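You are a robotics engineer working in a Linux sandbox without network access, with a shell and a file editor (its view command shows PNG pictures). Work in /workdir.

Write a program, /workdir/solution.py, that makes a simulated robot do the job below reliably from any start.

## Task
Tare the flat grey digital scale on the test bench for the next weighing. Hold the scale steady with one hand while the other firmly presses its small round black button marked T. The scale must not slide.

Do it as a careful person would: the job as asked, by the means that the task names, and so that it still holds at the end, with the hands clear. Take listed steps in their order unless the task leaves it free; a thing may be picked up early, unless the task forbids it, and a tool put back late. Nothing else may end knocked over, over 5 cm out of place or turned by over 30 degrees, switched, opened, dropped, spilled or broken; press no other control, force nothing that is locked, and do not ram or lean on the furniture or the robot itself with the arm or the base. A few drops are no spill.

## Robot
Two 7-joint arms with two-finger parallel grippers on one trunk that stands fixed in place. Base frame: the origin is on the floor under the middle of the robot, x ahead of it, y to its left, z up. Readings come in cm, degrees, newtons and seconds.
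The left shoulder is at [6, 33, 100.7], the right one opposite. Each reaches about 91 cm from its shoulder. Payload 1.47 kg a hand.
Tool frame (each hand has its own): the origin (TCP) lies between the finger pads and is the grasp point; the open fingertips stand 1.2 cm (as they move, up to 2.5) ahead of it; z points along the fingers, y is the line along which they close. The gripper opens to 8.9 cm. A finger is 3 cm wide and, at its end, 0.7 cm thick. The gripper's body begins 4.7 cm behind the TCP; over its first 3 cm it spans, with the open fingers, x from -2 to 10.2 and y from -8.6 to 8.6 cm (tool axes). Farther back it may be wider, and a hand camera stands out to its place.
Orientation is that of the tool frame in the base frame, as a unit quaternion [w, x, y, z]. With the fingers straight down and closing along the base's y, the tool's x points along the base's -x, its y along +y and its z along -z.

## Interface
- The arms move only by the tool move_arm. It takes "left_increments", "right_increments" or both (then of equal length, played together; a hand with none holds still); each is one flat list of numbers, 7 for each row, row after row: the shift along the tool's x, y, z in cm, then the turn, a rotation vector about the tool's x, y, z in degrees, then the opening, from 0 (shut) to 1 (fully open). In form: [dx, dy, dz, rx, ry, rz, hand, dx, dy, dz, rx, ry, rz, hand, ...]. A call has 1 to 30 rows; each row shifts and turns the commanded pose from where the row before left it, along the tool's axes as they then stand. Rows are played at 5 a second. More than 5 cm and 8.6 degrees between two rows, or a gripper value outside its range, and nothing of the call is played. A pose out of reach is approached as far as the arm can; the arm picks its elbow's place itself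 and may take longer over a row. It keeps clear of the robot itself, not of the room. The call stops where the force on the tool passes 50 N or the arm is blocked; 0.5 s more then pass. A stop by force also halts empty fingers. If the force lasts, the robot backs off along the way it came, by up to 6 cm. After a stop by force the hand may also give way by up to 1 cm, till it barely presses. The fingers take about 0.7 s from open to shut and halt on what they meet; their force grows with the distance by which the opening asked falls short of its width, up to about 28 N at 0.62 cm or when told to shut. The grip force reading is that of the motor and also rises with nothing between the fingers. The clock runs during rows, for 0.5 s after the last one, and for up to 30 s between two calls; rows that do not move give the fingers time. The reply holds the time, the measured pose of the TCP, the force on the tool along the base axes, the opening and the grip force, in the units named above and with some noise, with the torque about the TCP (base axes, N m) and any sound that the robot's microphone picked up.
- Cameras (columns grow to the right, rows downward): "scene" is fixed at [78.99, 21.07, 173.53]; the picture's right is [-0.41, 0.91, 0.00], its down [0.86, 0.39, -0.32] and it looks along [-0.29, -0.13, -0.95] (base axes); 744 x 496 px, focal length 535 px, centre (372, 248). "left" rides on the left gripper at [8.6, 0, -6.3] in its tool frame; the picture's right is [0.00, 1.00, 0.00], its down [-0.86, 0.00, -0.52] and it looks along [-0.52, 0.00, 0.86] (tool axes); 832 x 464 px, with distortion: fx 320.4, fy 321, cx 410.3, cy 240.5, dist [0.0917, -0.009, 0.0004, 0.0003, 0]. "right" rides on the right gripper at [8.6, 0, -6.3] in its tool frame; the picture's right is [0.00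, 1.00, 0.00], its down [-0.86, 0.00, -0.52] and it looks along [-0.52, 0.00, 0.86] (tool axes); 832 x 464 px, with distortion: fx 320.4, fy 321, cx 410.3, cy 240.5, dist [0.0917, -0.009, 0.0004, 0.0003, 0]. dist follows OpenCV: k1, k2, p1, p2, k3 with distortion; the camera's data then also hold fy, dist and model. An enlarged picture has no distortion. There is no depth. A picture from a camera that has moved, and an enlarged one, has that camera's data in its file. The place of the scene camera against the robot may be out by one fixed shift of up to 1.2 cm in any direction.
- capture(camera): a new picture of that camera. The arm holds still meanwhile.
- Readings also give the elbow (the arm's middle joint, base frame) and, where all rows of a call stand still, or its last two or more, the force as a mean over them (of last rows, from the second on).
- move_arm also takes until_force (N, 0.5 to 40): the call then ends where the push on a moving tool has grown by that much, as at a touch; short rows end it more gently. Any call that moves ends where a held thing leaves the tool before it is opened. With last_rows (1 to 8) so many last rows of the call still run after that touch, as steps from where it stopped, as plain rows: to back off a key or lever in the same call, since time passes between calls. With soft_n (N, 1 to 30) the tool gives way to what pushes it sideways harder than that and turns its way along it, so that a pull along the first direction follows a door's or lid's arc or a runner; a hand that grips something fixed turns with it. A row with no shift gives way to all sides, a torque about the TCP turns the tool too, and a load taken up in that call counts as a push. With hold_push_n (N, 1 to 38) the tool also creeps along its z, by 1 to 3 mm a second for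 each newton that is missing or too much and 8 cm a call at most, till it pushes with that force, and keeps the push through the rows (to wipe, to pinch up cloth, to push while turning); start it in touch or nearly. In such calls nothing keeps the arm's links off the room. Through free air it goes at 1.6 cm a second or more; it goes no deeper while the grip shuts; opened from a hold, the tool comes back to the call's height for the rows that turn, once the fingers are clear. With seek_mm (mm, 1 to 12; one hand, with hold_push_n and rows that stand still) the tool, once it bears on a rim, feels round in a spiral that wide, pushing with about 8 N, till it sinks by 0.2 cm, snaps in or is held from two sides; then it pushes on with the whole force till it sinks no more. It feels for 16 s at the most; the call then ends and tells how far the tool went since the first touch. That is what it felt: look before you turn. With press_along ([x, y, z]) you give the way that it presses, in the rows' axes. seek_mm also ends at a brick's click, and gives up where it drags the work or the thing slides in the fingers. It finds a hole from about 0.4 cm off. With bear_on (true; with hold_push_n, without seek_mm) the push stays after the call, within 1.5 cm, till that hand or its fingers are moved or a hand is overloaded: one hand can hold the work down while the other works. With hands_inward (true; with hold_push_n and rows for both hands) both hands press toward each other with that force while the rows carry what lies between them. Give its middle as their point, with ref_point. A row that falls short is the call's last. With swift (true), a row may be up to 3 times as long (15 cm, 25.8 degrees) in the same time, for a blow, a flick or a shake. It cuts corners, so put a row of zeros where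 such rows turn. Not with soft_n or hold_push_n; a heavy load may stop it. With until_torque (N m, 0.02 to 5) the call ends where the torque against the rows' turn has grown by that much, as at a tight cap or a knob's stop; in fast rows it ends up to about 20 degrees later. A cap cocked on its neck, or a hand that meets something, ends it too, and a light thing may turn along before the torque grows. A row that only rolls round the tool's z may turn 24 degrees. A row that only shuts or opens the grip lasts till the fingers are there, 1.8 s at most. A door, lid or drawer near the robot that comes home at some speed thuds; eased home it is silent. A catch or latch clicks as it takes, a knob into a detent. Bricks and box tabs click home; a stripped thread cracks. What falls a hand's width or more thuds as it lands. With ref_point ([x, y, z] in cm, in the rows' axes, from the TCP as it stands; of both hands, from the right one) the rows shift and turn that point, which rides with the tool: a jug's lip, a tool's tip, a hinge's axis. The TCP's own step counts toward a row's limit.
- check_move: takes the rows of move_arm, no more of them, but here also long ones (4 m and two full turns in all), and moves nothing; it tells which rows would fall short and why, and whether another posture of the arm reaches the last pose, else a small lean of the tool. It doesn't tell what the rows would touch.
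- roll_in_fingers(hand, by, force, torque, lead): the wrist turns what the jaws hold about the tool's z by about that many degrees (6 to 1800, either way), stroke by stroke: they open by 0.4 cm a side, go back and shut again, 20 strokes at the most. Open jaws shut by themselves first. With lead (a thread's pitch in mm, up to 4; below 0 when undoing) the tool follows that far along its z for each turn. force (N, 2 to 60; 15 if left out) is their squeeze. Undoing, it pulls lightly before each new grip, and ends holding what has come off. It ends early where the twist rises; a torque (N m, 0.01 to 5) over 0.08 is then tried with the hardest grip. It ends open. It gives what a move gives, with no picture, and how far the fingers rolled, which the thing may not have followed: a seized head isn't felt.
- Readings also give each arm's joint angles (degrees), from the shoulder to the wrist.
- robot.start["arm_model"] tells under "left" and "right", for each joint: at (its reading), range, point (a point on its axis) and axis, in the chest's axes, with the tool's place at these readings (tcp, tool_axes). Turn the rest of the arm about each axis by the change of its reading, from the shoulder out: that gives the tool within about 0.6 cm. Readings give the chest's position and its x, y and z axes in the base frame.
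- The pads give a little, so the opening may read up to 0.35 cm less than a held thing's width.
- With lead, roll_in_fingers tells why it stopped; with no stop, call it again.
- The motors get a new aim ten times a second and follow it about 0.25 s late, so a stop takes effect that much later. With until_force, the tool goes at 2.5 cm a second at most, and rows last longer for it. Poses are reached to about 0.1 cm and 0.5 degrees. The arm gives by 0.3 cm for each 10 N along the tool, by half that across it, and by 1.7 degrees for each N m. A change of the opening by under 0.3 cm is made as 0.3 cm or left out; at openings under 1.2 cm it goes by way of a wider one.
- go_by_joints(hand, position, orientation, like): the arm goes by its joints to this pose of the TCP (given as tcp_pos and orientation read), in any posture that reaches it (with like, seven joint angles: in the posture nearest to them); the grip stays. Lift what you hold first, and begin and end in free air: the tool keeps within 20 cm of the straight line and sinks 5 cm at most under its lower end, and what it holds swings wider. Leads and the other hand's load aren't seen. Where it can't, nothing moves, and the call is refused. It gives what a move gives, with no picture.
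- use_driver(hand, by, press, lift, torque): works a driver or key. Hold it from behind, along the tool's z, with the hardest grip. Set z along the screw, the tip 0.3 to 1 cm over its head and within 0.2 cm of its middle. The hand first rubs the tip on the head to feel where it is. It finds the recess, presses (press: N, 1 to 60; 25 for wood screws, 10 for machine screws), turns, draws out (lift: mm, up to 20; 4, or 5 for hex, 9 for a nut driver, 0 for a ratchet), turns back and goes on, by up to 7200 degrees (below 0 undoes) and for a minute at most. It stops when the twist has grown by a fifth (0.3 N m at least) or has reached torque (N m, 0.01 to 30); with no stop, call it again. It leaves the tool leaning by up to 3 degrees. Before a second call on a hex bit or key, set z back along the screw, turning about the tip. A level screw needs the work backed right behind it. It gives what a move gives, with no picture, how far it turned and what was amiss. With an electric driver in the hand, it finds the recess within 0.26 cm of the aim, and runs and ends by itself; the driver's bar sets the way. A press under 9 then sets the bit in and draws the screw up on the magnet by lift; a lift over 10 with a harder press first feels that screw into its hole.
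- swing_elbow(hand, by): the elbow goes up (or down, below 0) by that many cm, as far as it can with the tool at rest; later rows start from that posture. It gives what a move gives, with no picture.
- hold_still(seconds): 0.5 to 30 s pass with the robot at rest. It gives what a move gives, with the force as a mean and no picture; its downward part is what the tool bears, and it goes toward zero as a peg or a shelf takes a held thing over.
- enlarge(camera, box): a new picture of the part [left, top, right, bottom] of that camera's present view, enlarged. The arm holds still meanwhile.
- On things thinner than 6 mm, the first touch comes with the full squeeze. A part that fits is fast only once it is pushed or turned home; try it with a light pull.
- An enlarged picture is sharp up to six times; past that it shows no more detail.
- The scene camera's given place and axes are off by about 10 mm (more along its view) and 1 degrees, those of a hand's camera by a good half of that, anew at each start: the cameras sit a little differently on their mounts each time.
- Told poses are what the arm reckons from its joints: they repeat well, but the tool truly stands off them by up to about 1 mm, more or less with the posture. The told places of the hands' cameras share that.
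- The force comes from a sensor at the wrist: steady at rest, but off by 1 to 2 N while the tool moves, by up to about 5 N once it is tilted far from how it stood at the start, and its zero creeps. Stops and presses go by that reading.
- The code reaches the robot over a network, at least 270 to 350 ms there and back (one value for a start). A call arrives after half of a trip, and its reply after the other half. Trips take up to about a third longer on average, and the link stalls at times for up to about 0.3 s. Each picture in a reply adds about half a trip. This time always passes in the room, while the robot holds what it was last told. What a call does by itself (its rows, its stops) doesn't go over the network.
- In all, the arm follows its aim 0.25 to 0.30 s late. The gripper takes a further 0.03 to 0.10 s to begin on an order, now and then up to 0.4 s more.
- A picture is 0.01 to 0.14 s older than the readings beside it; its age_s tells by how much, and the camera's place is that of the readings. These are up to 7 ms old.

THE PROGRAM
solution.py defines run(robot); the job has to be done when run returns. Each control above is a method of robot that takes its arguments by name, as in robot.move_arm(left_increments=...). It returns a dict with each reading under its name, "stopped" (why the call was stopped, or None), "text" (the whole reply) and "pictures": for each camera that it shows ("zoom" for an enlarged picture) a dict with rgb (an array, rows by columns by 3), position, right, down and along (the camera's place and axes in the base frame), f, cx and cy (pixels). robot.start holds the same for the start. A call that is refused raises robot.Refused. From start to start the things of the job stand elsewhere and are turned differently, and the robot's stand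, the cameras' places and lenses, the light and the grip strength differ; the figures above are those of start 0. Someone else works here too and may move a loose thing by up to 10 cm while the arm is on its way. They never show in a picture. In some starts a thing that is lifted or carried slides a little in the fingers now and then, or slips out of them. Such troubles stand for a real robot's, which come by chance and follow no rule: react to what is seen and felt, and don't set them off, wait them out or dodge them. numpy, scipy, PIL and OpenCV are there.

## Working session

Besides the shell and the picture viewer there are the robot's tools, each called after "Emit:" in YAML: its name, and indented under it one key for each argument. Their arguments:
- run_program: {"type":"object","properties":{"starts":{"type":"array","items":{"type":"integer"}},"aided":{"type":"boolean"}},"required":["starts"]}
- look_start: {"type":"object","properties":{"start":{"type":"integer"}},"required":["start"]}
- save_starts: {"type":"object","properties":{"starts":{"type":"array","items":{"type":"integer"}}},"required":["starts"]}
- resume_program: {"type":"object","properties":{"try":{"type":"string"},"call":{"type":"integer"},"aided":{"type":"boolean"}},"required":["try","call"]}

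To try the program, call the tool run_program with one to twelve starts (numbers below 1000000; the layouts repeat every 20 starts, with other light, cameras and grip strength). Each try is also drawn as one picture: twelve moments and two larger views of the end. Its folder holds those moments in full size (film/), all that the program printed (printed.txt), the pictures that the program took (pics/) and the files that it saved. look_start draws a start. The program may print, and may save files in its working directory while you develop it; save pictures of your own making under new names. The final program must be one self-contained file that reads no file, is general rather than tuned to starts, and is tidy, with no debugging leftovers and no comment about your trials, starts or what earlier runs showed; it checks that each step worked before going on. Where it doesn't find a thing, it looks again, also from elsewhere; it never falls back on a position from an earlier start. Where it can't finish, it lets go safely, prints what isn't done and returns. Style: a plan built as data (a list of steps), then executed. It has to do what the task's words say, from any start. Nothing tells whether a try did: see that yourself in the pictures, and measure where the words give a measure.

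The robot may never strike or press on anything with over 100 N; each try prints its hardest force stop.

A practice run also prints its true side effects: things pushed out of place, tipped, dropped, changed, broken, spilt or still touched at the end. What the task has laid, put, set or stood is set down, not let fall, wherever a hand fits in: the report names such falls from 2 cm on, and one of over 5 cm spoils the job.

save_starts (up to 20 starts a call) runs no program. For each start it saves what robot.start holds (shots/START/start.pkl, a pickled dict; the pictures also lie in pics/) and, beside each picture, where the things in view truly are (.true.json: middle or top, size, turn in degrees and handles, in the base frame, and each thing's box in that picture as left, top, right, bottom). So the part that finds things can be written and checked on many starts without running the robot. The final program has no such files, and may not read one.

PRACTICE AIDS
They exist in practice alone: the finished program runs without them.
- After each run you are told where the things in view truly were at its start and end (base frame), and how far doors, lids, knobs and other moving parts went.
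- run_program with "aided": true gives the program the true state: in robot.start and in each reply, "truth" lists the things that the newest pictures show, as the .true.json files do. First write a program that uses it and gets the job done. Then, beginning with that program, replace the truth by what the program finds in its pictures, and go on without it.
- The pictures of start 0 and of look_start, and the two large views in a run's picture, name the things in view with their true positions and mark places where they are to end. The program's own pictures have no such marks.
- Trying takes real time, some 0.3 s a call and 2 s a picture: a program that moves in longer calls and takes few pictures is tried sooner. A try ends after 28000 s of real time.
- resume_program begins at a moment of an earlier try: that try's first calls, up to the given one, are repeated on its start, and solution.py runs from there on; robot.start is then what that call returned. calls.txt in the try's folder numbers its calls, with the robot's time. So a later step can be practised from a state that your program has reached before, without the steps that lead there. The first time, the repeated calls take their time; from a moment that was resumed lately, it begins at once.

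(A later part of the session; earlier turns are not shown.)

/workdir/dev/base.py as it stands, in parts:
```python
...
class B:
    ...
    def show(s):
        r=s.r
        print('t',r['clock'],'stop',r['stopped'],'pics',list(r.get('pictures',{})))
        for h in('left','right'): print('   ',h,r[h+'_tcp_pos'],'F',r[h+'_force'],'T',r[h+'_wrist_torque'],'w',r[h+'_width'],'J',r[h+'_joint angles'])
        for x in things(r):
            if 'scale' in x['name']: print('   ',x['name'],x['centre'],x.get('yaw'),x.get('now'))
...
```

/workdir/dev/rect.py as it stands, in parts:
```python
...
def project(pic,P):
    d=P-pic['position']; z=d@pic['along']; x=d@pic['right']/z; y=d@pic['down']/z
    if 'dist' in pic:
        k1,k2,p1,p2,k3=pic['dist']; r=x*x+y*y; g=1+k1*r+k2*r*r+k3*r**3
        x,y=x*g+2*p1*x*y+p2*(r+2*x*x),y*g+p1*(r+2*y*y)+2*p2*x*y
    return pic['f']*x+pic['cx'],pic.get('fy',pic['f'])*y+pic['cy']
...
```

View /workdir/pics/a.png

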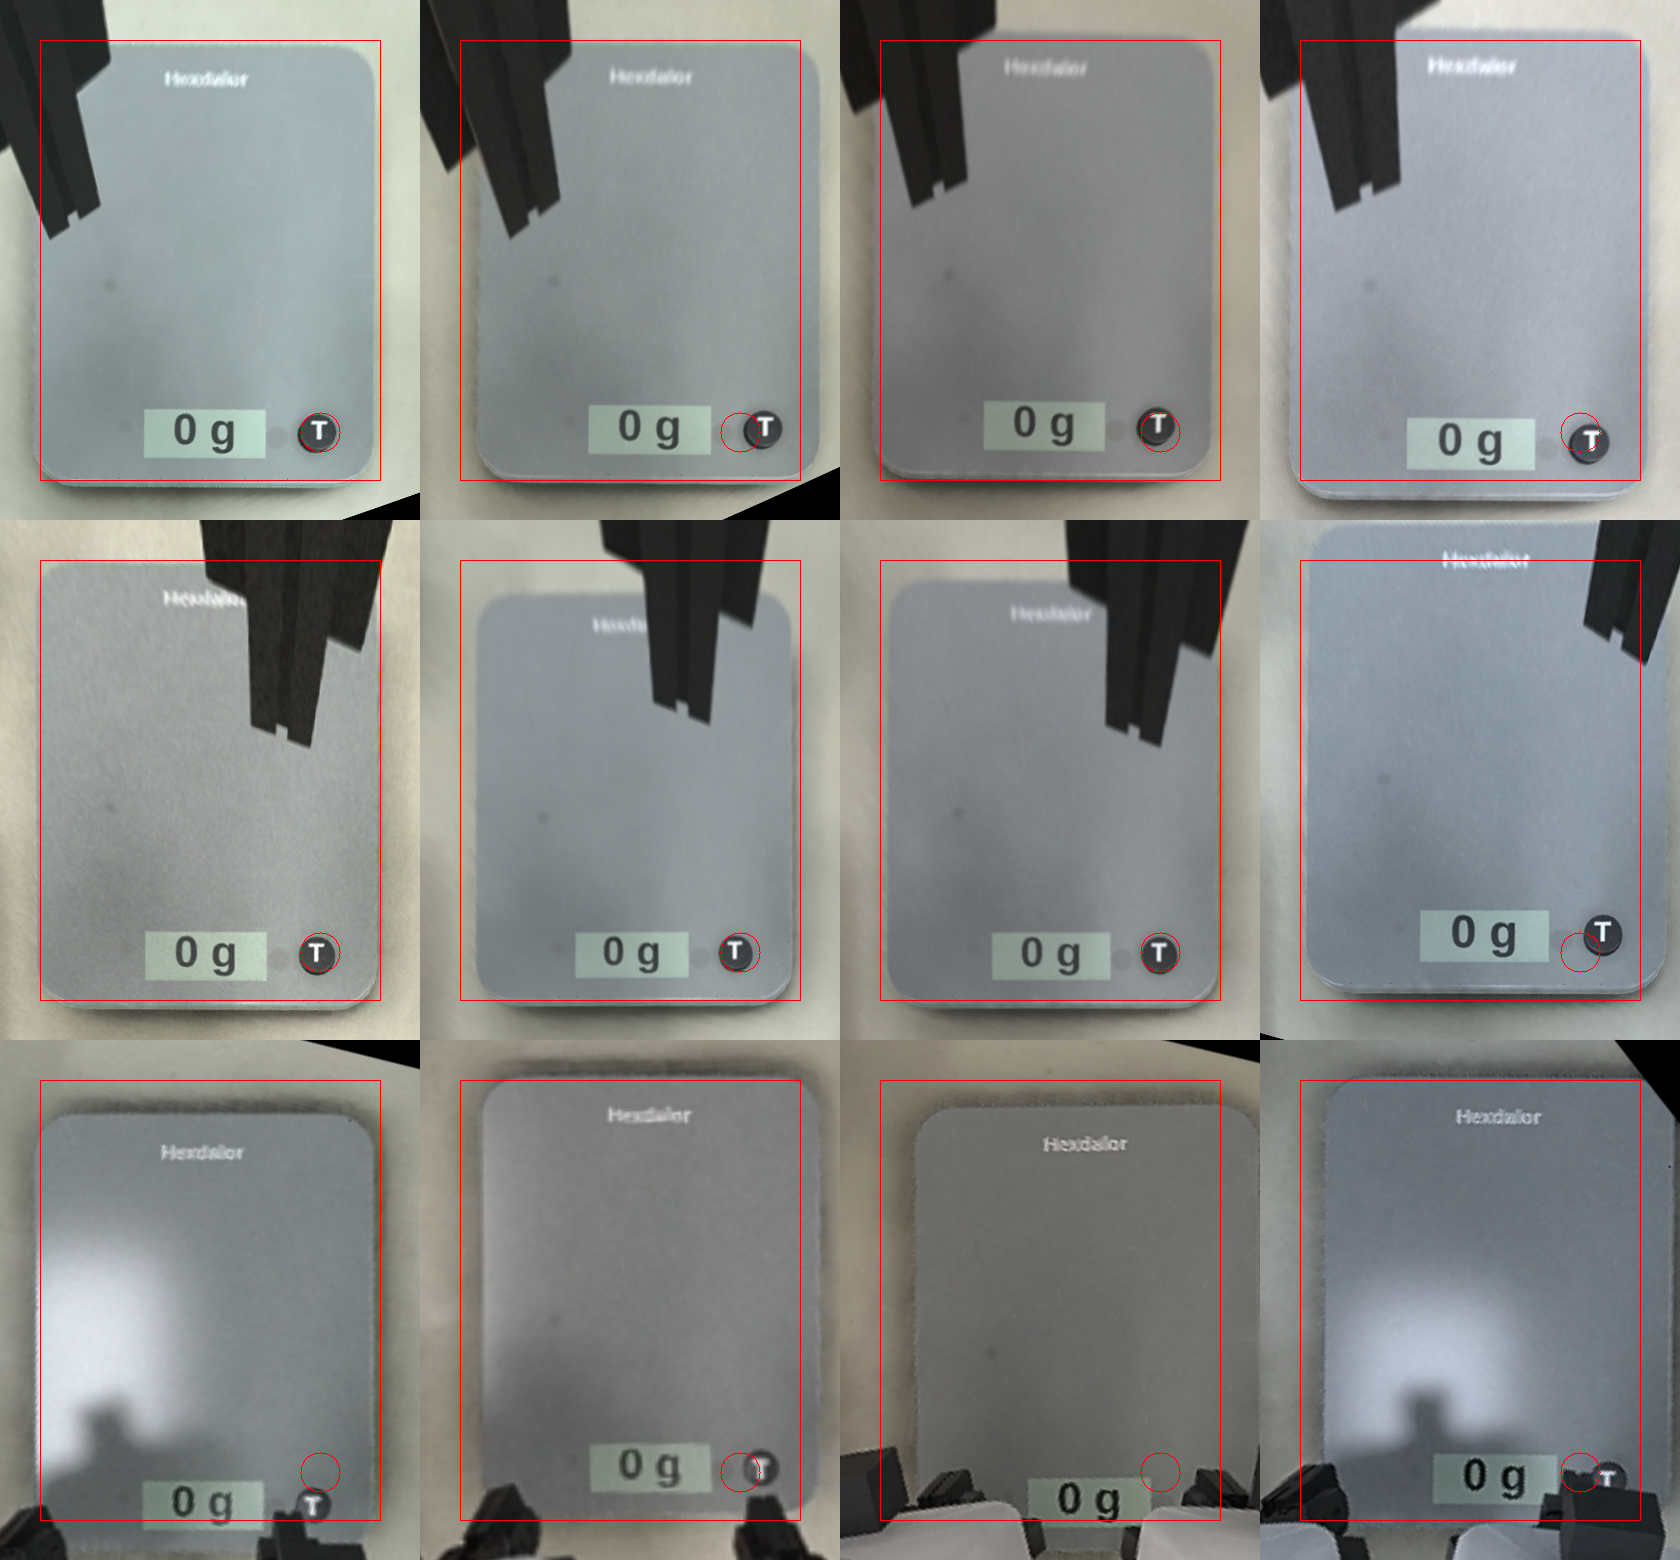

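```bash
cd /workdir && cp solution.py dev/aided_probe.py && cat > solution.py <<'EOF'
"""Tare the flat digital scale: one hand holds it down, the other presses T.

Only the strip that carries the display and the button does not weigh. The
holding hand bears on that strip, so its push is not stored as the new zero.
Lengths are in cm, forces in N.
"""

from dataclasses import dataclass

import cv2
import numpy as np
from scipy.spatial.transform import Rotation

UP = np.array([0.0, 0.0, 1.0])
HANDS = ("left", "right")

# The scale's top face: origin under the button, x toward the platform, y toward the display.
FACE_MIDDLE, FACE_HALF, FACE_ROUNDING = (8.6, 5.5), (11.0, 8.5), 2.2
DISPLAY_MIDDLE, DISPLAY_HALF = (0.0, 5.5), (1.22, 3.06)
BUTTON_RADIUS, BUTTON_HEIGHT = 0.9, 0.3
HOLD_SPOT = np.array([0.0, 11.3, 0.0])
HOLD_TOLERANCE = 1.2

# Where a scale is searched for, and how much of its edges must be seen.
SEARCH_X, SEARCH_Y, SEARCH_HEIGHTS = (25.0, 110.0), (-65.0, 65.0), (72.0, 82.0, 92.0, 102.0)
GRID = 0.15
MIN_MATCH = 0.5

# The shut fingers in the tool frame: a corner of their end, and the edge that the camera sees.
TIP_CORNER = np.array([1.3, 0.6, 2.5])
TIP_EDGE, TIP_HALF_WIDTH = np.array([1.4, 0.0, 2.5]), 0.7

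LOOK_HEIGHT, NEAR_HEIGHT = 8.0, 2.7
TOUCH_FORCE, HOLD_FORCE, PRESS_FORCE = 2.0, 10.0, 15.0
MAX_SLIDE = 0.4
ATTEMPTS = 4


class Setback(Exception):
    """A step did not work; the hands let go and the plan begins again."""


class Spoiled(Exception):
    """Something went wrong that another attempt would not put right."""


# ---------------------------------------------------------------- seeing


@dataclass
class Scale:
    """The place of the scale's top face in the base frame."""

    origin: np.ndarray
    yaw: float
    match: float = 0.0

    @property
    def axes(self):
        return Rotation.from_euler("z", self.yaw).as_matrix()

    def to_base(self, points):
        return self.origin + np.asarray(points) @ self.axes.T

    def shift_from(self, other):
        """The largest level shift of the button or the hold spot."""
        spots = [np.zeros(3), HOLD_SPOT]
        return np.linalg.norm((self.to_base(spots) - other.to_base(spots))[:, :2], axis=1).max()


class View:
    """A picture, as log brightness, with its camera."""

    def __init__(self, picture):
        self.position = np.array(picture["position"], float)
        self.axes = np.array([picture["right"], picture["down"], picture["along"]], float)
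        self.focal = np.array([picture["f"], picture.get("fy", picture["f"])], float)
        self.centre = np.array([picture["cx"], picture["cy"]], float) - 0.5
        self.dist = picture.get("dist", np.zeros(5))
        grey = np.asarray(picture["rgb"], np.float32).mean(axis=2)
        self.shade = np.log(cv2.GaussianBlur(grey, (0, 0), 0.7) + 20.0)

    def pixels(self, points):
        """Column and row of each point; far outside the picture for those behind the camera."""
        local = (points - self.position) @ self.axes.T
        ahead = local[..., 2] > 1.0
        x, y = (np.where(ahead, local[..., i], 9.0) / np.where(ahead, local[..., 2], 1.0) for i in (0, 1))
        x, y = np.clip(x, -2, 2), np.clip(y, -2, 2)
        k1, k2, p1, p2, k3 = self.dist
        r2 = x * x + y * y
        gain = 1 + r2 * (k1 + r2 * (k2 + r2 * k3))
        bent = (x * gain + 2 * p1 * x * y + p2 * (r2 + 2 * x * x),
                y * gain + 2 * p2 * x * y + p1 * (r2 + 2 * y * y))
        return np.stack(bent, axis=-1) * self.focal + self.centre

    def sample(self, points):
        """The shade at a two-dimensional array of points; NaN outside the picture."""
        return cv2.remap(self.shade, self.pixels(points).astype(np.float32), None,
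                         cv2.INTER_LINEAR, borderValue=np.nan)

    def align_to_fingertip(self, tcp, tool):
        """Take out the camera's mounting error, so that the shut fingertip shows where it is."""
        edge = tcp + tool @ TIP_EDGE
        depth = (edge - self.position) @ self.axes[2]
        expected = self.pixels(edge)
        half = int(round(TIP_HALF_WIDTH * self.focal[0] / depth))
        margin, reach = 12, 45
        shape = np.ones((margin + 28, 2 * (half + margin)), np.float32)
        shape[margin:, margin:-margin] = 0
        anchor = np.array([half + margin, margin]) - 0.5
        left, top = np.round(expected - anchor).astype(int) - reach
        window = self.shade[top:top + shape.shape[0] + 2 * reach, left:left + shape.shape[1] + 2 * reach]
        _, likeness, _, found = cv2.minMaxLoc(cv2.matchTemplate(window, shape, cv2.TM_CCOEFF_NORMED))
        if likeness < 0.8:
            return False
        seen = np.array([left, top]) + found + anchor
        self.position -= (seen - expected) / self.focal * depth @ self.axes[:2]
        return True


def straight_edges(middle, half, rounding, count):
    """Points and outward normals along the straight parts of a rectangle on the face."""
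    points, normals = [], []
    for across, along in ((0, 1), (1, 0)):
        for side in (-1, 1):
            for t in np.linspace(-1, 1, count):
                point, normal = np.array([*middle, 0.0]), np.zeros(3)
                point[across] += side * half[across]
                point[along] += t * (half[along] - rounding)
                normal[across] = side
                points.append(point)
                normals.append(normal)
    return np.array(points), np.array(normals)


def face_edges():
    """Points, normals and part numbers of the outline (0), the display (1) and the button (2)."""
    turn = np.linspace(0, 2 * np.pi, 32, endpoint=False)
    ring = np.stack([np.cos(turn), np.sin(turn), 0 * turn], axis=1)
    parts = [straight_edges(FACE_MIDDLE, FACE_HALF, FACE_ROUNDING, 14),
             straight_edges(DISPLAY_MIDDLE, DISPLAY_HALF, 0.25, 9),
             (ring * BUTTON_RADIUS + UP * BUTTON_HEIGHT / 2, ring)]
    points, normals = (np.concatenate(column) for column in zip(*parts))
    return points, normals, np.repeat(np.arange(3), [len(part[0]) for part in parts])


EDGE_POINTS, EDGE_NORMALS, EDGE_PARTS = face_edges()


def dark_discs(plan, count=5):
    """Cells of a plan view that are darker than a ring all round them, the best first."""
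    known = np.isfinite(plan)
    plan = np.where(known, plan, 0).astype(np.float32)
    unmarked = cv2.morphologyEx(plan, cv2.MORPH_OPEN, np.ones((5, 5), np.uint8))
    core = cv2.GaussianBlur(unmarked, (0, 0), 0.35 / GRID)
    turn = np.linspace(0, 2 * np.pi, 12, endpoint=False)
    offsets = np.round(np.stack([np.cos(turn), np.sin(turn)], axis=1) * 1.6 * BUTTON_RADIUS / GRID)
    ring = np.min([np.roll(plan, offset, axis=(0, 1)) for offset in offsets.astype(int)], axis=0)
    contrast = cv2.GaussianBlur(np.where(known, np.maximum(ring - core, 0), 0), (0, 0), 0.25 / GRID)
    peaks = np.argwhere((contrast > 0.08) & (contrast == cv2.dilate(contrast, np.ones((11, 11)))))
    return peaks[np.argsort(-contrast[tuple(peaks.T)])[:count]]


def rough_poses(view, height):
    """For each dark disc, the pose of a scale with its button there that suits the edges best."""
    x, y = np.meshgrid(np.arange(*SEARCH_X, GRID), np.arange(*SEARCH_Y, GRID), indexing="ij")
    ground = np.stack([x, y, np.full_like(x, height)], axis=-1)
    plan = view.sample(ground)
    slope_x, slope_y = np.gradient(cv2.GaussianBlur(plan, (0, 0), 0.25 / GRID), GRID)
    slope = np.nan_to_num(slope_x + 1j * slope_y)
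    # Squaring doubles the angle, so an edge counts the same whichever side is the darker.
    edge = slope ** 2 / (np.abs(slope) ** 2 + 0.08 ** 2)
    sides = EDGE_PARTS < 2
    points, normals = (v[sides, 0] + 1j * v[sides, 1] for v in (EDGE_POINTS, EDGE_NORMALS))
    yaws, sizes = np.radians(np.arange(-180, 180, 2.0)), np.exp(np.arange(-0.2, 0.21, 0.025))
    turns = np.exp(1j * yaws)[:, None, None]
    spread = turns * sizes[:, None] * points / GRID
    steps = np.round([spread.real, spread.imag]).astype(int)
    for cell in dark_discs(plan):
        rows, columns = (np.clip(cell[i] + steps[i], 0, edge.shape[i] - 1) for i in (0, 1))
        score = (edge[rows, columns] * np.conj(turns * normals) ** 2).real.mean(axis=2)
        best_yaw, best_size = np.unravel_index(score.argmax(), score.shape)
        if score.max() > 0.25:
            origin = view.position + (ground[tuple(cell)] - view.position) / sizes[best_size]
            yield Scale(origin, yaws[best_yaw])


def fit_edges(view, scale):
    """Settle a rough pose on the picture's edges, and rate how many of them it explains."""
    for reach in (0.7, 0.5, 0.4, 0.3, 0.3):
        points, normals = scale.to_base(EDGE_POINTS), EDGE_NORMALS @ scale.axes.T
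        across = np.linspace(-reach, reach, 25)
        profile = view.sample(points[:, None] + across[:, None] * normals[:, None])
        slope = np.nan_to_num(np.gradient(profile, across, axis=1))
        slope = np.where(EDGE_PARTS[:, None] == 2, slope, np.abs(slope))
        peak = slope.argmax(axis=1)
        clear = (slope.max(axis=1) > 0.15) & (peak > 0) & (peak < len(across) - 1)
        miss = across[peak]
        sight, lever = points - view.position, points - scale.origin
        effect = np.column_stack([normals[:, :2], -(normals * sight).sum(axis=1) / sight[:, 2],
                                  np.cross(lever, normals)[:, 2]])
        step = np.zeros(4)
        for _ in range(4):
            weight = clear / np.hypot(1, (miss - effect @ step) / (reach / 4))
            step = np.linalg.lstsq(effect * weight[:, None], miss * weight, rcond=1e-4)[0]
        scale = Scale(scale.origin + step[:3], scale.yaw + step[3])
    explained = clear & (np.abs(miss - effect @ step) < 0.17)
    shares = [explained[EDGE_PARTS == part].mean() for part in range(3)]
    scale.match = float(np.prod(shares) ** (1 / 3))
    return scale


def find_scale(view, heights=SEARCH_HEIGHTS):
    """The scale in a view, or None. Its height follows from how large it appears."""
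    fits = [fit_edges(view, rough) for height in heights if height < view.position[2] - 3
            for rough in rough_poses(view, height)]
    return max((fit for fit in fits if fit.match >= MIN_MATCH), key=lambda fit: fit.match, default=None)


def reads_zero(view, scale):
    """Whether the display holds just a nought, one tall ring, and the unit."""
    depth, width = (half - 0.15 for half in DISPLAY_HALF)
    x, y = np.meshgrid(np.arange(depth, -depth, -0.03), np.arange(width, -width, -0.03), indexing="ij")
    shade = view.sample(scale.to_base(np.stack([x, y, 0 * x], axis=-1) + [*DISPLAY_MIDDLE, 0]))
    if not np.isfinite(shade).all():
        return False
    shade = cv2.GaussianBlur(shade, (0, 0), 1.0)
    ink = (shade < (np.median(shade) + np.percentile(shade, 2)) / 2).astype(np.uint8)
    contours, tree = cv2.findContours(ink, cv2.RETR_CCOMP, cv2.CHAIN_APPROX_SIMPLE)
    boxes = {i: cv2.boundingRect(c) for i, c in enumerate(contours) if cv2.contourArea(c) > 25}
    glyphs = sorted((i for i in boxes if tree[0][i][3] < 0), key=lambda i: boxes[i][0])
    if len(glyphs) != 2:
        return False
    holes = [boxes[i] for i in boxes if tree[0][i][3] == glyphs[0]]
    _, _, digit_width, digit_height = boxes[glyphs[0]]
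    return len(holes) == 1 and holes[0][3] > 0.55 * digit_height and digit_width < digit_height
EOF
cat > dev/eval_start.py <<'EOF'
import sys,pickle,json,glob,time,numpy as np
sys.path.insert(0,'/workdir'); import solution as S
S.MIN_MATCH=0.0
cams=sys.argv[1].split(',')
for d in sorted(glob.glob('/workdir/shots/*'),key=lambda p:int(p.split('/')[-1])):
    if len(sys.argv)>2 and int(d.split('/')[-1])<int(sys.argv[2]): continue
    s=pickle.load(open(d+'/start.pkl','rb')); T=json.load(open(d+'/pics/000_scene.true.json'))['things']
    b=np.array([x for x in T if 'button' in x['name']][0]['handles'][0])-[0,0,.3]
    out=d.split('/')[-1].rjust(3)
    for c in cams:
        t=time.time(); v=S.View(s['pictures'][c])
        fits=[S.fit_edges(v,r) for h in S.SEARCH_HEIGHTS if h<v.position[2]-3 for r in S.rough_poses(v,h)]
        good=[f for f in fits if np.linalg.norm(f.origin-b)<5 and abs(f.yaw)<.2]; bad=[f.match for f in fits if not any(f is g for g in good)]
        g=max(good,key=lambda f:f.match,default=None)
        out+=f' | {c} '+(f'n{len(good)} m{g.match:.2f} e{np.round(g.origin-b,1)} y{np.degrees(g.yaw):.1f}' if g else 'NONE')+f' bad {max(bad,default=0):.2f} {time.time()-t:.1f}s'
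    print(out)
EOF
python3 dev/eval_start.py scene,right,left
```

```text
  0 | scene n4 m0.89 e[-0.4 -0.1  0.6] y1.3 bad 0.21 0.4s | right n2 m0.50 e[ 1.2  0.2 -2. ] y-1.3 bad 0.42 0.4s | left NONE bad 0.58 0.4s
  1 | scene n4 m0.95 e[ 0.5 -0.7  1.6] y0.2 bad 0.39 0.4s | right NONE bad 0.48 0.4s | left n1 m0.80 e[ 0.3 -0.3 -0.9] y-0.2 bad 0.53 0.4s
  2 | scene n4 m0.96 e[ 0.   1.8 -2. ] y0.3 bad 0.34 0.4s | right NONE bad 0.51 0.3s | left n1 m0.72 e[ 1.   0.1 -0.3] y0.1 bad 0.34 0.3s
  3 | scene n3 m0.96 e[-2.2  0.2 -3.6] y-0.8 bad 0.32 0.3s | right n2 m0.59 e[ 0.5  0.3 -0.1] y-0.4 bad 0.63 0.3s | left n1 m0.73 e[ 0.7  0.1 -0.7] y0.2 bad 0.54 0.4s
  4 | scene n4 m0.97 e[-1.3 -1.9  1.1] y0.5 bad 0.37 0.4s | right NONE bad 0.54 0.4s | left NONE bad 0.59 0.3s
  5 | scene n4 m0.95 e[1.  0.9 0.3] y0.4 bad 0.23 0.4s | right n1 m0.73 e[ 0.1 -0.1 -0.7] y-1.1 bad 0.35 0.3s | left n3 m0.87 e[ 0.4 -0.3 -0.1] y-0.4 bad 0.48 0.4s
  6 | scene n4 m0.95 e[-0.8 -0.6  0.8] y0.4 bad 0.38 0.4s | right n1 m0.51 e[ 0.5  0.3 -0.5] y-0.5 bad 0.61 0.4s | left n1 m0.74 e[ 0.  -0.1 -0.6] y0.4 bad 0.27 0.3s
  7 | scene n6 m0.78 e[-0.  -1.7  1.8] y-0.8 bad 0.40 0.4s | right n2 m0.77 e[ 0.5 -0.6  1. ] y-0.8 bad 0.53 0.4s | left NONE bad 0.53 0.4s
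  8 | scene n4 m0.92 e[-1.8 -2.1 -0.7] y0.2 bad 0.34 0.4s | right n2 m0.71 e[0.5 0.3 0.1] y-0.7 bad 0.41 0.4s | left n1 m0.82 e[ 0.5  0.  -0.6] y0.2 bad 0.63 0.3s
  9 | scene n3 m0.94 e[ 0.1 -1.4  2.7] y-0.1 bad 0.35 0.3s | right n2 m0.62 e[0.  0.1 0.4] y-0.1 bad 0.53 0.4s | left n2 m0.72 e[-0.1  0.5 -1. ] y-0.5 bad 0.58 0.4s
 10 | scene n4 m0.97 e[-1.1  0.  -1.2] y-0.7 bad 0.49 0.4s | right NONE bad 0.51 0.3s | left n3 m0.78 e[ 1.1 -1.1 -1.7] y0.0 bad 0.48 0.4s
 11 | scene n4 m0.95 e[-0.  -0.5  1. ] y-0.0 bad 0.35 0.4s | right n1 m0.78 e[ 1.1 -0.3  0.1] y-0.1 bad 0.49 0.4s | left n1 m0.74 e[0.5 0.2 0.8] y-0.1 bad 0.51 0.4s
 12 | scene n4 m0.87 e[-1.6  0.4 -0.3] y-0.3 bad 0.00 0.4s | right NONE bad 0.54 0.4s | left NONE bad 0.58 0.4s
 13 | scene n5 m0.98 e[ 0.9 -0.7 -0.4] y1.3 bad 0.35 0.4s | right NONE bad 0.57 0.4s | left NONE bad 0.45 0.4s
 14 | scene n4 m0.95 e[-1.1 -0.3  0.6] y0.7 bad 0.31 0.4s | right n1 m0.65 e[-0.1  0.   0. ] y-0.1 bad 0.49 0.4s | left n3 m0.71 e[-0.3 -0.4 -0.4] y1.0 bad 0.42 0.4s
 15 | scene n3 m0.91 e[-2.6  0.7  1.2] y0.1 bad 0.32 0.4s | right NONE bad 0.50 0.4s | left NONE bad 0.50 0.4s
 16 | scene n4 m0.96 e[ 1.3  2.  -0.5] y-0.1 bad 0.41 0.4s | right n2 m0.63 e[0.3 0.1 0.3] y-1.0 bad 0.59 0.4s | left n1 m0.81 e[-0.5 -0.1  1.4] y0.3 bad 0.65 0.4s
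 17 | scene n4 m0.92 e[ 0.6  0.1 -1.1] y-0.7 bad 0.35 0.4s | right n1 m0.72 e[ 0.3 -0.6 -0.3] y-0.8 bad 0.35 0.4s | left NONE bad 0.50 0.4s
 18 | scene n3 m0.92 e[ 0.2 -0.9 -0.6] y-0.1 bad 0.29 0.3s | right NONE bad 0.35 0.3s | left n1 m0.72 e[-0.  -1.1 -0.8] y0.1 bad 0.55 0.4s
 19 | scene n5 m0.93 e[ 0.3 -1.3 -2. ] y-0.3 bad 0.00 0.4s | right n1 m0.59 e[0.3 0.6 0.3] y0.0 bad 0.50 0.4s | left n1 m0.71 e[ 0.1 -0.5  0.7] y-0.5 bad 0.47 0.3s
```

Emit:
save_starts:
  starts: [20,21,22,23,24,25,26,27,28,29,30,31,32,33,34,35,36,37,38,39]

```text
shots/20: start.pkl, pics/000_scene.true.json, pics/000_right.true.json, pics/000_left.true.json
shots/21: start.pkl, pics/000_scene.true.json, pics/000_right.true.json, pics/000_left.true.json
shots/22: start.pkl, pics/000_scene.true.json, pics/000_right.true.json, pics/000_left.true.json
shots/23: start.pkl, pics/000_scene.true.json, pics/000_right.true.json, pics/000_left.true.json
shots/24: start.pkl, pics/000_scene.true.json, pics/000_right.true.json, pics/000_left.true.json
shots/25: start.pkl, pics/000_scene.true.json, pics/000_right.true.json, pics/000_left.true.json
shots/26: start.pkl, pics/000_scene.true.json, pics/000_right.true.json, pics/000_left.true.json
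shots/27: start.pkl, pics/000_scene.true.json, pics/000_right.true.json, pics/000_left.true.json
shots/28: start.pkl, pics/000_scene.true.json, pics/000_right.true.json, pics/000_left.true.json
shots/29: start.pkl, pics/000_scene.true.json, pics/000_right.true.json, pics/000_left.true.json
shots/30: start.pkl, pics/000_scene.true.json, pics/000_right.true.json, pics/000_left.true.json
shots/31: start.pkl, pics/000_scene.true.json, pics/000_right.true.json, pics/000_left.true.json
shots/32: start.pkl, pics/000_scene.true.json, pics/000_right.true.json, pics/000_left.true.json
shots/33: start.pkl, pics/000_scene.true.json, pics/000_right.true.json, pics/000_left.true.json
shots/34: start.pkl, pics/000_scene.true.json, pics/000_right.true.json, pics/000_left.true.json
shots/35: start.pkl, pics/000_scene.true.json, pics/000_right.true.json, pics/000_left.true.json
shots/36: start.pkl, pics/000_scene.true.json, pics/000_right.true.json, pics/000_left.true.json
shots/37: start.pkl, pics/000_scene.true.json, pics/000_right.true.json, pics/000_left.true.json
shots/38: start.pkl, pics/000_scene.true.json, pics/000_right.true.json, pics/000_left.true.json
shots/39: start.pkl, pics/000_scene.true.json, pics/000_right.true.json, pics/000_left.true.json
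```

Emit:
save_starts:
  starts: [40,41,42,43,44,45,46,47,48,49,50,51,52,53,54,55,56,57,58,59]

```text
shots/40: start.pkl, pics/000_scene.true.json, pics/000_right.true.json, pics/000_left.true.json
shots/41: start.pkl, pics/000_scene.true.json, pics/000_right.true.json, pics/000_left.true.json
shots/42: start.pkl, pics/000_scene.true.json, pics/000_right.true.json, pics/000_left.true.json
shots/43: start.pkl, pics/000_scene.true.json, pics/000_right.true.json, pics/000_left.true.json
shots/44: start.pkl, pics/000_scene.true.json, pics/000_right.true.json, pics/000_left.true.json
shots/45: start.pkl, pics/000_scene.true.json, pics/000_right.true.json, pics/000_left.true.json
shots/46: start.pkl, pics/000_scene.true.json, pics/000_right.true.json, pics/000_left.true.json
shots/47: start.pkl, pics/000_scene.true.json, pics/000_right.true.json, pics/000_left.true.json
shots/48: start.pkl, pics/000_scene.true.json, pics/000_right.true.json, pics/000_left.true.json
shots/49: start.pkl, pics/000_scene.true.json, pics/000_right.true.json, pics/000_left.true.json
shots/50: start.pkl, pics/000_scene.true.json, pics/000_right.true.json, pics/000_left.true.json
shots/51: start.pkl, pics/000_scene.true.json, pics/000_right.true.json, pics/000_left.true.json
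shots/52: start.pkl, pics/000_scene.true.json, pics/000_right.true.json, pics/000_left.true.json
shots/53: start.pkl, pics/000_scene.true.json, pics/000_right.true.json, pics/000_left.true.json
shots/54: start.pkl, pics/000_scene.true.json, pics/000_right.true.json, pics/000_left.true.json
shots/55: start.pkl, pics/000_scene.true.json, pics/000_right.true.json, pics/000_left.true.json
shots/56: start.pkl, pics/000_scene.true.json, pics/000_right.true.json, pics/000_left.true.json
shots/57: start.pkl, pics/000_scene.true.json, pics/000_right.true.json, pics/000_left.true.json
shots/58: start.pkl, pics/000_scene.true.json, pics/000_right.true.json, pics/000_left.true.json
shots/59: start.pkl, pics/000_scene.true.json, pics/000_right.true.json, pics/000_left.true.json
```

```bash
cd /workdir && python3 - <<'EOF'
s=open('solution.py').read()
old=s[s.index('    explained = clear &'):s.index('def find_scale')]
new='''    return Scale(scale.origin, scale.yaw, rate(view, scale))


def rate(view, scale):
    """From 0 to 1: how far the outline, the display, the button and a plain platform all show."""
    points, normals = scale.to_base(EDGE_POINTS), EDGE_NORMALS @ scale.axes.T
    steps = np.array([-0.22, 0.22])[:, None, None]
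    across, along = (np.diff(view.sample(points + steps * way), axis=0)[0]
                     for way in (normals, np.cross(UP, normals)))
    across = np.where(EDGE_PARTS == 2, across - 0.1, np.abs(across))
    shown = across > 2 * np.abs(along) + 0.025
    x, y = np.meshgrid(np.arange(2.0, 16.0, 0.5), np.arange(-2.0, 13.0, 0.5))
    platform = view.sample(scale.to_base(np.stack([x, y, 0 * x], axis=-1)))
    plain = np.abs(platform - cv2.blur(np.nan_to_num(platform), (5, 5))) < 0.05
    shares = [shown[EDGE_PARTS == part].mean() for part in range(3)] + [plain.mean()]
    return float(np.prod(shares) ** (1 / 3))


'''
s=s.replace(old,new).replace(", and rate how many of them it explains.",".")
open('solution.py','w').write(s)
EOF
python3 dev/eval_start.py scene,right,left | sed 's/ [0-9.]*s//g'
cat > dev/eval_close.py <<'EOF'
import sys,pickle,json,glob,time,numpy as np
sys.path.insert(0,'/workdir'); import solution as S
for f in sorted(glob.glob('/workdir/runs/007_*/log.pkl')):
    L=pickle.load(open(f,'rb')); print(f)
    for n,e in L.items():
        if n.startswith('press') or n.startswith('after'): continue
        b=[x for x in L['look_right']['truth'] if 'button' in x['name']][0]; b=np.array(b['handles'][0])-[0,0,.3]
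        v=S.View(e['pic']); p0=v.position.copy()
        ok=v.align_to_fingertip(*e['pose']) if e['pose'] is not None else None
        t=time.time()
        fits=[S.fit_edges(v,r) for h in (b[2]-1.5,b[2]+1.5) for r in S.rough_poses(v,h)]
        good=[f for f in fits if np.linalg.norm(f.origin-b)<4 and abs(f.yaw)<.2]; bad=[f.match for f in fits if not any(f is g for g in good)]
        g=max(good,key=lambda f:f.match,default=None)
        if g:
            P=g.origin+[0,0,.15]; Q=v.position+(P-v.position)*(b[2]+.15-v.position[2])/(P[2]-v.position[2])
        print('  ',n.ljust(12),ok,np.round((v.position-p0)@v.axes.T,2)[:2],(f'n{len(good)} m{g.match:.2f} e{np.round(g.origin-b,2)} y{np.degrees(g.yaw):.1f} onplane{np.round((Q-b)[:2],2)} zero {S.reads_zero(v,g)}' if g else 'NONE'),f'bad {max(bad,default=0):.2f}')
EOF
python3 dev/eval_close.py
```

```text
  0 |cene n4 m0.85 e[-0.4 -0.1  0.6] y1.2 bad 0.21 | right n2 m0.52 e[ 1.2  0.2 -2. ] y-1.3 bad 0.38 | left NONE bad 0.41
  1 |cene n4 m0.89 e[ 0.5 -0.7  1.5] y0.2 bad 0.24 | right NONE bad 0.38 | left n1 m0.90 e[ 0.3 -0.3 -0.9] y-0.2 bad 0.39
  2 |cene n4 m0.89 e[ 0.   1.8 -2. ] y0.3 bad 0.17 | right NONE bad 0.36 | left n1 m0.79 e[ 1.   0.1 -0.3] y0.1 bad 0.31
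  3 |cene n3 m0.86 e[-2.2  0.2 -3.6] y-0.8 bad 0.24 | right n2 m0.56 e[ 0.5  0.3 -0.1] y-0.4 bad 0.43 | left n1 m0.83 e[ 0.7  0.1 -0.7] y0.2 bad 0.54
  4 |cene n4 m0.90 e[-1.3 -1.9  1. ] y0.5 bad 0.21 | right NONE bad 0.40 | left NONE bad 0.50
  5 |cene n4 m0.91 e[1.  0.9 0.5] y0.3 bad 0.00 | right n1 m0.68 e[ 0.1 -0.1 -0.7] y-1.1 bad 0.23 | left n3 m0.88 e[ 0.5 -0.3 -0.2] y-0.5 bad 0.42
  6 |cene n4 m0.94 e[-0.8 -0.6  0.8] y0.4 bad 0.26 | right n1 m0.49 e[ 0.5  0.3 -0.5] y-0.5 bad 0.42 | left n1 m0.82 e[ 0.  -0.1 -0.6] y0.4 bad 0.00
  7 |cene n6 m0.71 e[-0.  -1.7  1.8] y-0.8 bad 0.23 | right n2 m0.70 e[ 0.5 -0.6  1. ] y-0.7 bad 0.39 | left NONE bad 0.39
  8 |cene n4 m0.91 e[-1.8 -2.1 -0.7] y0.2 bad 0.21 | right n2 m0.75 e[0.5 0.3 0.1] y-0.5 bad 0.34 | left n1 m0.88 e[ 0.5  0.  -0.6] y0.2 bad 0.29
  9 |cene n3 m0.88 e[ 0.1 -1.4  2.7] y-0.1 bad 0.22 | right n2 m0.59 e[0.  0.1 0.4] y-0.1 bad 0.44 | left n2 m0.83 e[-0.1  0.5 -1. ] y-0.5 bad 0.47
 10 |cene n4 m0.91 e[-1.1  0.1 -1.2] y-0.6 bad 0.46 | right NONE bad 0.37 | left n3 m0.83 e[ 1.1 -1.1 -1.7] y0.0 bad 0.37
 11 |cene n4 m0.91 e[-0.  -0.5  1. ] y-0.0 bad 0.29 | right n1 m0.73 e[ 1.1 -0.3  0.1] y-0.1 bad 0.35 | left n1 m0.90 e[0.5 0.2 0.8] y-0.1 bad 0.44
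 12 |cene n4 m0.83 e[-1.6  0.4 -0.3] y-0.3 bad 0.00 | right NONE bad 0.30 | left NONE bad 0.47
 13 |cene n5 m0.96 e[ 0.9 -0.7 -0.5] y1.3 bad 0.16 | right NONE bad 0.40 | left NONE bad 0.35
 14 |cene n4 m0.89 e[-1.  -0.3  0.7] y0.8 bad 0.20 | right n1 m0.57 e[-0.1  0.   0. ] y-0.1 bad 0.34 | left n3 m0.80 e[-0.2 -0.5 -0.5] y1.1 bad 0.28
 15 |cene n3 m0.89 e[-2.6  0.7  1.2] y0.1 bad 0.20 | right NONE bad 0.36 | left NONE bad 0.43
 16 |cene n4 m0.87 e[ 1.3  2.  -0.5] y-0.1 bad 0.32 | right n2 m0.62 e[0.3 0.1 0.3] y-1.0 bad 0.32 | left n1 m0.87 e[-0.5 -0.1  1.4] y0.3 bad 0.43
 17 |cene n4 m0.86 e[ 0.6  0.1 -1. ] y-0.8 bad 0.29 | right n1 m0.70 e[ 0.3 -0.6 -0.3] y-0.8 bad 0.24 | left NONE bad 0.35
 18 |cene n3 m0.88 e[ 0.2 -0.9 -0.5] y-0.2 bad 0.25 | right NONE bad 0.22 | left n1 m0.82 e[-0.  -1.1 -0.8] y0.1 bad 0.47
 19 |cene n5 m0.81 e[ 0.3 -1.3 -2. ] y-0.3 bad 0.00 | right n1 m0.62 e[0.3 0.6 0.3] y0.0 bad 0.45 | left n1 m0.79 e[ 0.1 -0.5  0.7] y-0.5 bad 0.42
 20 |cene n4 m0.80 e[ 0.8 -2.4  0.4] y0.5 bad 0.00 | right NONE bad 0.42 | left n1 m0.89 e[ 0.1 -0.6 -0.2] y-0.2 bad 0.35
 21 |cene n4 m0.62 e[ 0.9 -1.5  4.3] y0.9 bad 0.00 | right n1 m0.19 e[-1.3  0.5 -0.9] y2.9 bad 0.38 | left n2 m0.85 e[ 0.7 -0.6 -1. ] y0.1 bad 0.40
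 22 |cene n4 m0.89 e[-0.   0.1 -1. ] y-0.5 bad 0.25 | right NONE bad 0.37 | left NONE bad 0.48
 23 |cene n4 m0.85 e[-2.2 -0.8  1.1] y0.2 bad 0.24 | right NONE bad 0.43 | left n1 m0.88 e[-0.1  0.2  0.1] y-0.5 bad 0.37
 24 |cene n5 m0.91 e[-0.9 -1.9 -1.6] y-0.7 bad 0.30 | right n1 m0.57 e[ 0.7  0.3 -0.3] y-1.3 bad 0.34 | left n1 m0.81 e[-0.4 -0.3  0.1] y-0.1 bad 0.23
 25 |cene n3 m0.89 e[-0.6 -0.6 -1.1] y-0.3 bad 0.34 | right NONE bad 0.39 | left n1 m0.33 e[ 2.1  4.2 -1.1] y-0.0 bad 0.38
 26 |cene n4 m0.89 e[ 0.8  0.2 -0.4] y-0.4 bad 0.19 | right NONE bad 0.41 | left n1 m0.87 e[ 0.1 -0.2 -0.7] y0.3 bad 0.30
 27 |cene n4 m0.83 e[ 0.8 -0.9 -0.6] y0.2 bad 0.14 | right NONE bad 0.36 | left n1 m0.83 e[ 0.6 -0.5 -0.1] y0.6 bad 0.40
 28 |cene n4 m0.95 e[-1.1  1.5 -0.5] y-1.2 bad 0.28 | right NONE bad 0.33 | left n1 m0.87 e[-0.5 -0.2  0.4] y0.2 bad 0.42
 29 |cene n2 m0.72 e[1.3 0.2 2.3] y0.7 bad 0.73 | right n1 m0.59 e[-0.3  0.   1.4] y0.4 bad 0.41 | left n1 m0.20 e[-0.4  4.1 -0.2] y-0.6 bad 0.55
 30 |cene n4 m0.89 e[-0.3  0.6  0.3] y0.3 bad 0.21 | right n1 m0.72 e[-0.5 -0.2  1.1] y-0.8 bad 0.28 | left n1 m0.86 e[ 0.4  0.  -1.4] y-0.3 bad 0.47
 31 |cene n4 m0.70 e[ 0.3 -2.   1.2] y-0.7 bad 0.21 | right n1 m0.73 e[ 0.9 -0.3 -0. ] y-0.5 bad 0.41 | left n1 m0.72 e[ 0.1 -0.7  1.1] y0.2 bad 0.43
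 32 |cene n4 m0.89 e[0.1 0.5 0.9] y-0.2 bad 0.21 | right n2 m0.49 e[ 1.5 -0.2 -1.9] y-1.2 bad 0.38 | left NONE bad 0.35
 33 |cene n4 m0.85 e[ 0.1  0.5 -1. ] y-0.2 bad 0.00 | right n2 m0.58 e[ 0.9  0.7 -1.6] y0.0 bad 0.35 | left NONE bad 0.47
 34 |cene n4 m0.94 e[-1.  -0.7  1.3] y0.2 bad 0.28 | right n2 m0.48 e[-0.2 -0.2 -0.6] y-0.3 bad 0.32 | left NONE bad 0.42
 35 |cene n4 m0.68 e[-2.   0.2  0.6] y-1.0 bad 0.33 | right n2 m0.76 e[-0.2  0.1 -0.4] y0.2 bad 0.23 | left NONE bad 0.38
 36 |cene n4 m0.74 e[ 0.7  1.2 -1.9] y-0.5 bad 0.31 | right NONE bad 0.34 | left NONE bad 0.43
 37 |cene n4 m0.70 e[-1.7 -1.   1.1] y0.6 bad 0.27 | right n2 m0.66 e[-0.1  0.4 -0. ] y-0.9 bad 0.29 | left n1 m0.76 e[-0.2  0.6 -0.7] y0.4 bad 0.48
 38 |cene n5 m0.93 e[-1.8 -0.9 -0.9] y0.1 bad 0.32 | right n2 m0.45 e[ 0.4 -0.3 -0.4] y-0.8 bad 0.35 | left n1 m0.84 e[0.4 0.5 0.5] y0.1 bad 0.36
 39 |cene n4 m0.95 e[-0.3  0.2 -0.2] y-0.2 bad 0.34 | right n1 m0.66 e[ 0.2  0.5 -2.1] y-0.5 bad 0.40 | left n1 m0.83 e[-0.5 -0.4  0.8] y0.2 bad 0.44
 40 |cene n4 m0.65 e[-2.  -0.3  0.5] y-0.3 bad 0.16 | right n2 m0.58 e[ 0.6 -0.7  1. ] y-0.3 bad 0.40 | left n1 m0.83 e[ 0.   0.  -0.1] y0.8 bad 0.47
 41 |cene n4 m0.92 e[ 0.1 -0.6 -0.5] y0.1 bad 0.29 | right NONE bad 0.40 | left n2 m0.87 e[ 0.2 -0.5  0.2] y-0.1 bad 0.42
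 42 |cene n3 m0.93 e[ 0.4 -0.3  2.7] y-0.3 bad 0.22 | right NONE bad 0.32 | left n1 m0.14 e[-0.8  4.2  0.2] y2.3 bad 0.40
 43 |cene n4 m0.89 e[-1.7 -0.8 -1.7] y0.5 bad 0.28 | right NONE bad 0.36 | left n3 m0.86 e[ 1.3 -0.  -1. ] y0.1 bad 0.42
 44 |cene n4 m0.88 e[ 0.9 -0.4  2. ] y0.1 bad 0.29 | right n1 m0.60 e[-0.6  0.4  0.4] y-0.4 bad 0.35 | left NONE bad 0.45
 45 |cene n4 m0.84 e[-0.9 -2.3  0.3] y-0.2 bad 0.21 | right n2 m0.68 e[-0.6  0.6 -0.3] y-0.4 bad 0.36 | left n1 m0.92 e[ 0.5  0.9 -0.1] y0.9 bad 0.46
 46 |cene n4 m0.92 e[ 0.1 -0.8  0.1] y0.6 bad 0.27 | right n1 m0.60 e[-0.4  0.4 -0. ] y0.3 bad 0.33 | left n1 m0.24 e[ 1.5  3.9 -0.8] y-3.6 bad 0.38
 47 |cene n4 m0.89 e[-0.1  0.3  0.7] y-0.4 bad 0.27 | right n2 m0.79 e[ 1.1 -0.3 -0.9] y-0.3 bad 0.43 | left NONE bad 0.33
 48 |cene n4 m0.94 e[-1.2 -0.3 -1.3] y0.2 bad 0.00 | right n1 m0.65 e[ 0.2 -0.8 -0.5] y-0.9 bad 0.31 | left NONE bad 0.44
 49 |cene n3 m0.84 e[-0.5  0.7  2.4] y0.0 bad 0.20 | right n2 m0.63 e[-0.3  0.5  1.2] y-0.1 bad 0.38 | left n2 m0.86 e[-0.3 -0.3  0.4] y0.1 bad 0.43
 50 |cene n4 m0.85 e[ 1.4 -1.1  0.1] y-0.5 bad 0.32 | right n1 m0.48 e[-0.2  0.1  0.5] y-0.1 bad 0.45 | left NONE bad 0.42
 51 |cene n4 m0.77 e[-0.2  0.7 -2.5] y-0.3 bad 0.26 | right NONE bad 0.32 | left n1 m0.89 e[-0.6 -0.3  0.5] y0.0 bad 0.38
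 52 |cene n4 m0.87 e[ 0.8 -0.2 -0.6] y0.1 bad 0.14 | right n1 m0.48 e[ 0.1  0.3 -1.2] y-0.1 bad 0.39 | left NONE bad 0.45
 53 |cene n5 m0.89 e[ 0.4 -1.3 -0.3] y0.1 bad 0.26 | right n2 m0.68 e[ 0.5 -0.1 -1. ] y-0.3 bad 0.35 | left n1 m0.77 e[ 0.6  0.2 -0.2] y0.1 bad 0.50
 54 |cene n6 m0.69 e[ 1.6 -0.2 -0.9] y-0.0 bad 0.00 | right n2 m0.41 e[ 0.1  0.  -1.5] y0.2 bad 0.38 | left NONE bad 0.27
 55 |cene n4 m0.92 e[ 0.2  0.7 -0.4] y-0.8 bad 0.26 | right n1 m0.63 e[-0.1 -0.3 -1.2] y0.4 bad 0.00 | left n2 m0.85 e[ 0.7 -0.2 -1.7] y1.0 bad 0.41
 56 |cene n4 m0.72 e[-0.3  2.2  0.1] y-0.1 bad 0.25 | right n2 m0.61 e[-0.3  0.6  0.1] y0.5 bad 0.42 | left n1 m0.22 e[ 0.2  4.6 -1.4] y1.3 bad 0.40
 57 |cene n4 m0.91 e[-2.2  1.   0.8] y-1.0 bad 0.26 | right n1 m0.66 e[ 0.6 -0.3  0.2] y-1.2 bad 0.43 | left NONE bad 0.47
 58 |cene n4 m0.92 e[ 0.8 -2.5  0. ] y0.0 bad 0.23 | right NONE bad 0.29 | left n2 m0.76 e[ 0.6  0.4 -1.1] y0.3 bad 0.38
 59 |cene n4 m0.92 e[ 1.1 -1.   0.3] y-0.5 bad 0.24 | right n2 m0.60 e[-0.6 -0.3 -0.3] y-0.4 bad 0.36 | left n2 m0.22 e[-0.4  4.2 -1.2] y0.2 bad 0.36
/workdir/runs/007_start12/log.pkl
   look_left    True [-0.42 -0.29] n2 m0.77 e[-0.22 -0.17 -0.08] y0.2 onplane[-0.28 -0.12] zero True bad 0.00
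   look_right   True [-0.11  0.1 ] n2 m0.75 e[-0.22  0.07  0.13] y0.0 onplane[-0.12  0.08] zero True bad 0.27
   look_scene   None [0. 0.] NONE bad 0.00
   near_left    True [-0.42 -0.25] n2 m0.70 e[-0.13 -0.21 -0.07] y0.1 onplane[-0.2  -0.13] zero True bad 0.24
   near_right   True [-0.12  0.06] n2 m0.65 e[-0.29  0.01  0.15] y-0.5 onplane[-0.15  0.01] zero True bad 0.28
   hover_left   True [-0.41 -0.28] n2 m0.59 e[-0.2  -0.2  -0.04] y0.3 onplane[-0.25 -0.15] zero True bad 0.00
   hover_right  True [-0.1   0.11] n2 m0.60 e[-0.25  0.03  0.17] y-0.4 onplane[-0.07  0.04] zero True bad 0.30
   end_left     True [-0.31 -0.28] n2 m0.77 e[-0.26 -0.06 -0.09] y0.0 onplane[-0.32  0.  ] zero True bad 0.25
   end_right    True [-0.07  0.04] n2 m0.72 e[-0.3   0.08  0.16] y-0.2 onplane[-0.19  0.08] zero True bad 0.36
/workdir/runs/007_start18/log.pkl
   look_left    True [0.92 0.03] n2 m0.77 e[-0.31 -0.09 -0.22] y0.2 onplane[-0.46  0.07] zero True bad 0.18
   look_right   True [-0.14  0.39] n2 m0.77 e[ 0.89  0.13 -0.77] y-0.3 onplane[0.3  0.08] zero True bad 0.23
   look_scene   None [0. 0.] NONE bad 0.37
   near_left    True [ 0.92 -0.01] n2 m0.54 e[-0.41 -0.11 -0.18] y0.3 onplane[-0.59  0.11] zero False bad 0.00
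   near_right   True [-0.1   0.38] n3 m0.62 e[ 0.93  0.18 -0.77] y-0.3 onplane[0.11 0.1 ] zero True bad 0.00
   hover_left   True [0.89 0.09] n2 m0.52 e[-0.35 -0.14 -0.12] y0.7 onplane[-0.5   0.04] zero False bad 0.00
   hover_right  True [-0.05  0.41] n2 m0.55 e[ 0.88  0.23 -0.71] y-0.6 onplane[0.02 0.14] zero True bad 0.29
   end_left     True [0.94 0.03] n2 m0.76 e[-0.31 -0.09 -0.23] y0.3 onplane[-0.47  0.07] zero True bad 0.25
   end_right    True [-0.08  0.4 ] n2 m0.80 e[ 0.91  0.15 -0.77] y-0.1 onplane[0.31 0.09] zero True bad 0.30
/workdir/runs/007_start4/log.pkl
   look_left    True [-0.2  -0.49] n2 m0.80 e[-0.09  0.06 -0.26] y0.2 onplane[-0.28  0.25] zero True bad 0.26
   look_right   True [0.05 0.07] n2 m0.77 e[ 0.11  0.13 -0.35] y-0.1 onplane[-0.13  0.13] zero True bad 0.32
   look_scene   None [0. 0.] NONE bad 0.34
   near_left    True [-0.18 -0.5 ] n2 m0.59 e[-0.09  0.   -0.21] y0.6 onplane[-0.33  0.27] zero True bad 0.09
   near_right   True [0.11 0.07] n2 m0.62 e[ 0.2   0.22 -0.37] y-0.3 onplane[-0.15  0.22] zero True bad 0.22
   hover_left   True [-0.2  -0.45] n1 m0.48 e[ 0.04 -0.21 -0.42] y-0.8 onplane[-0.58  0.5 ] zero False bad 0.00
   hover_right  True [0.08 0.04] n2 m0.63 e[ 0.24  0.23 -0.38] y-0.3 onplane[-0.17  0.22] zero True bad 0.24
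   end_left     True [-0.15 -0.46] n2 m0.78 e[-0.06  0.12 -0.22] y0.2 onplane[-0.22  0.28] zero True bad 0.26
   end_right    True [0.1  0.06] n2 m0.75 e[ 0.07  0.13 -0.31] y-0.1 onplane[-0.15  0.13] zero True bad 0.31
/workdir/runs/007_start7/log.pkl
   look_left    True [-0.17 -0.45] n2 m0.78 e[-1.46  0.07  0.53] y0.2 onplane[-1.11 -0.35] zero True bad 0.30
   look_right   True [ 0.56 -1.35] n2 m0.72 e[-0.65 -0.01  0.06] y-0.5 onplane[-0.6  -0.01] zero True bad 0.35
   look_scene   None [0. 0.] n1 m0.50 e[-0.04  3.01  1.94] y-1.5 onplane[-0.31  3.39] zero False bad 0.40
   near_left    True [-0.24 -0.38] n2 m0.57 e[-1.43 -0.02  0.69] y0.9 onplane[-0.69 -1.  ] zero True bad 0.00
   near_right   True [ 0.47 -1.34] n2 m0.64 e[-0.66 -0.03  0.1 ] y-0.8 onplane[-0.56 -0.05] zero True bad 0.26
   hover_left   True [-0.23 -0.3 ] n2 m0.50 e[-1.3  -0.06  0.7 ] y0.8 onplane[-0.26 -1.46] zero True bad 0.00
   hover_right  True [ 0.55 -1.21] n2 m0.63 e[-0.53 -0.    0.16] y-0.8 onplane[-0.33 -0.04] zero True bad 0.25
   end_left     True [-0.21 -0.45] n2 m0.78 e[-1.42  0.05  0.56] y0.1 onplane[-1.04 -0.4 ] zero True bad 0.30
   end_right    True [ 0.46 -1.25] n2 m0.72 e[-0.59 -0.12  0.11] y-0.6 onplane[-0.5  -0.13] zero True bad 0.28
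```

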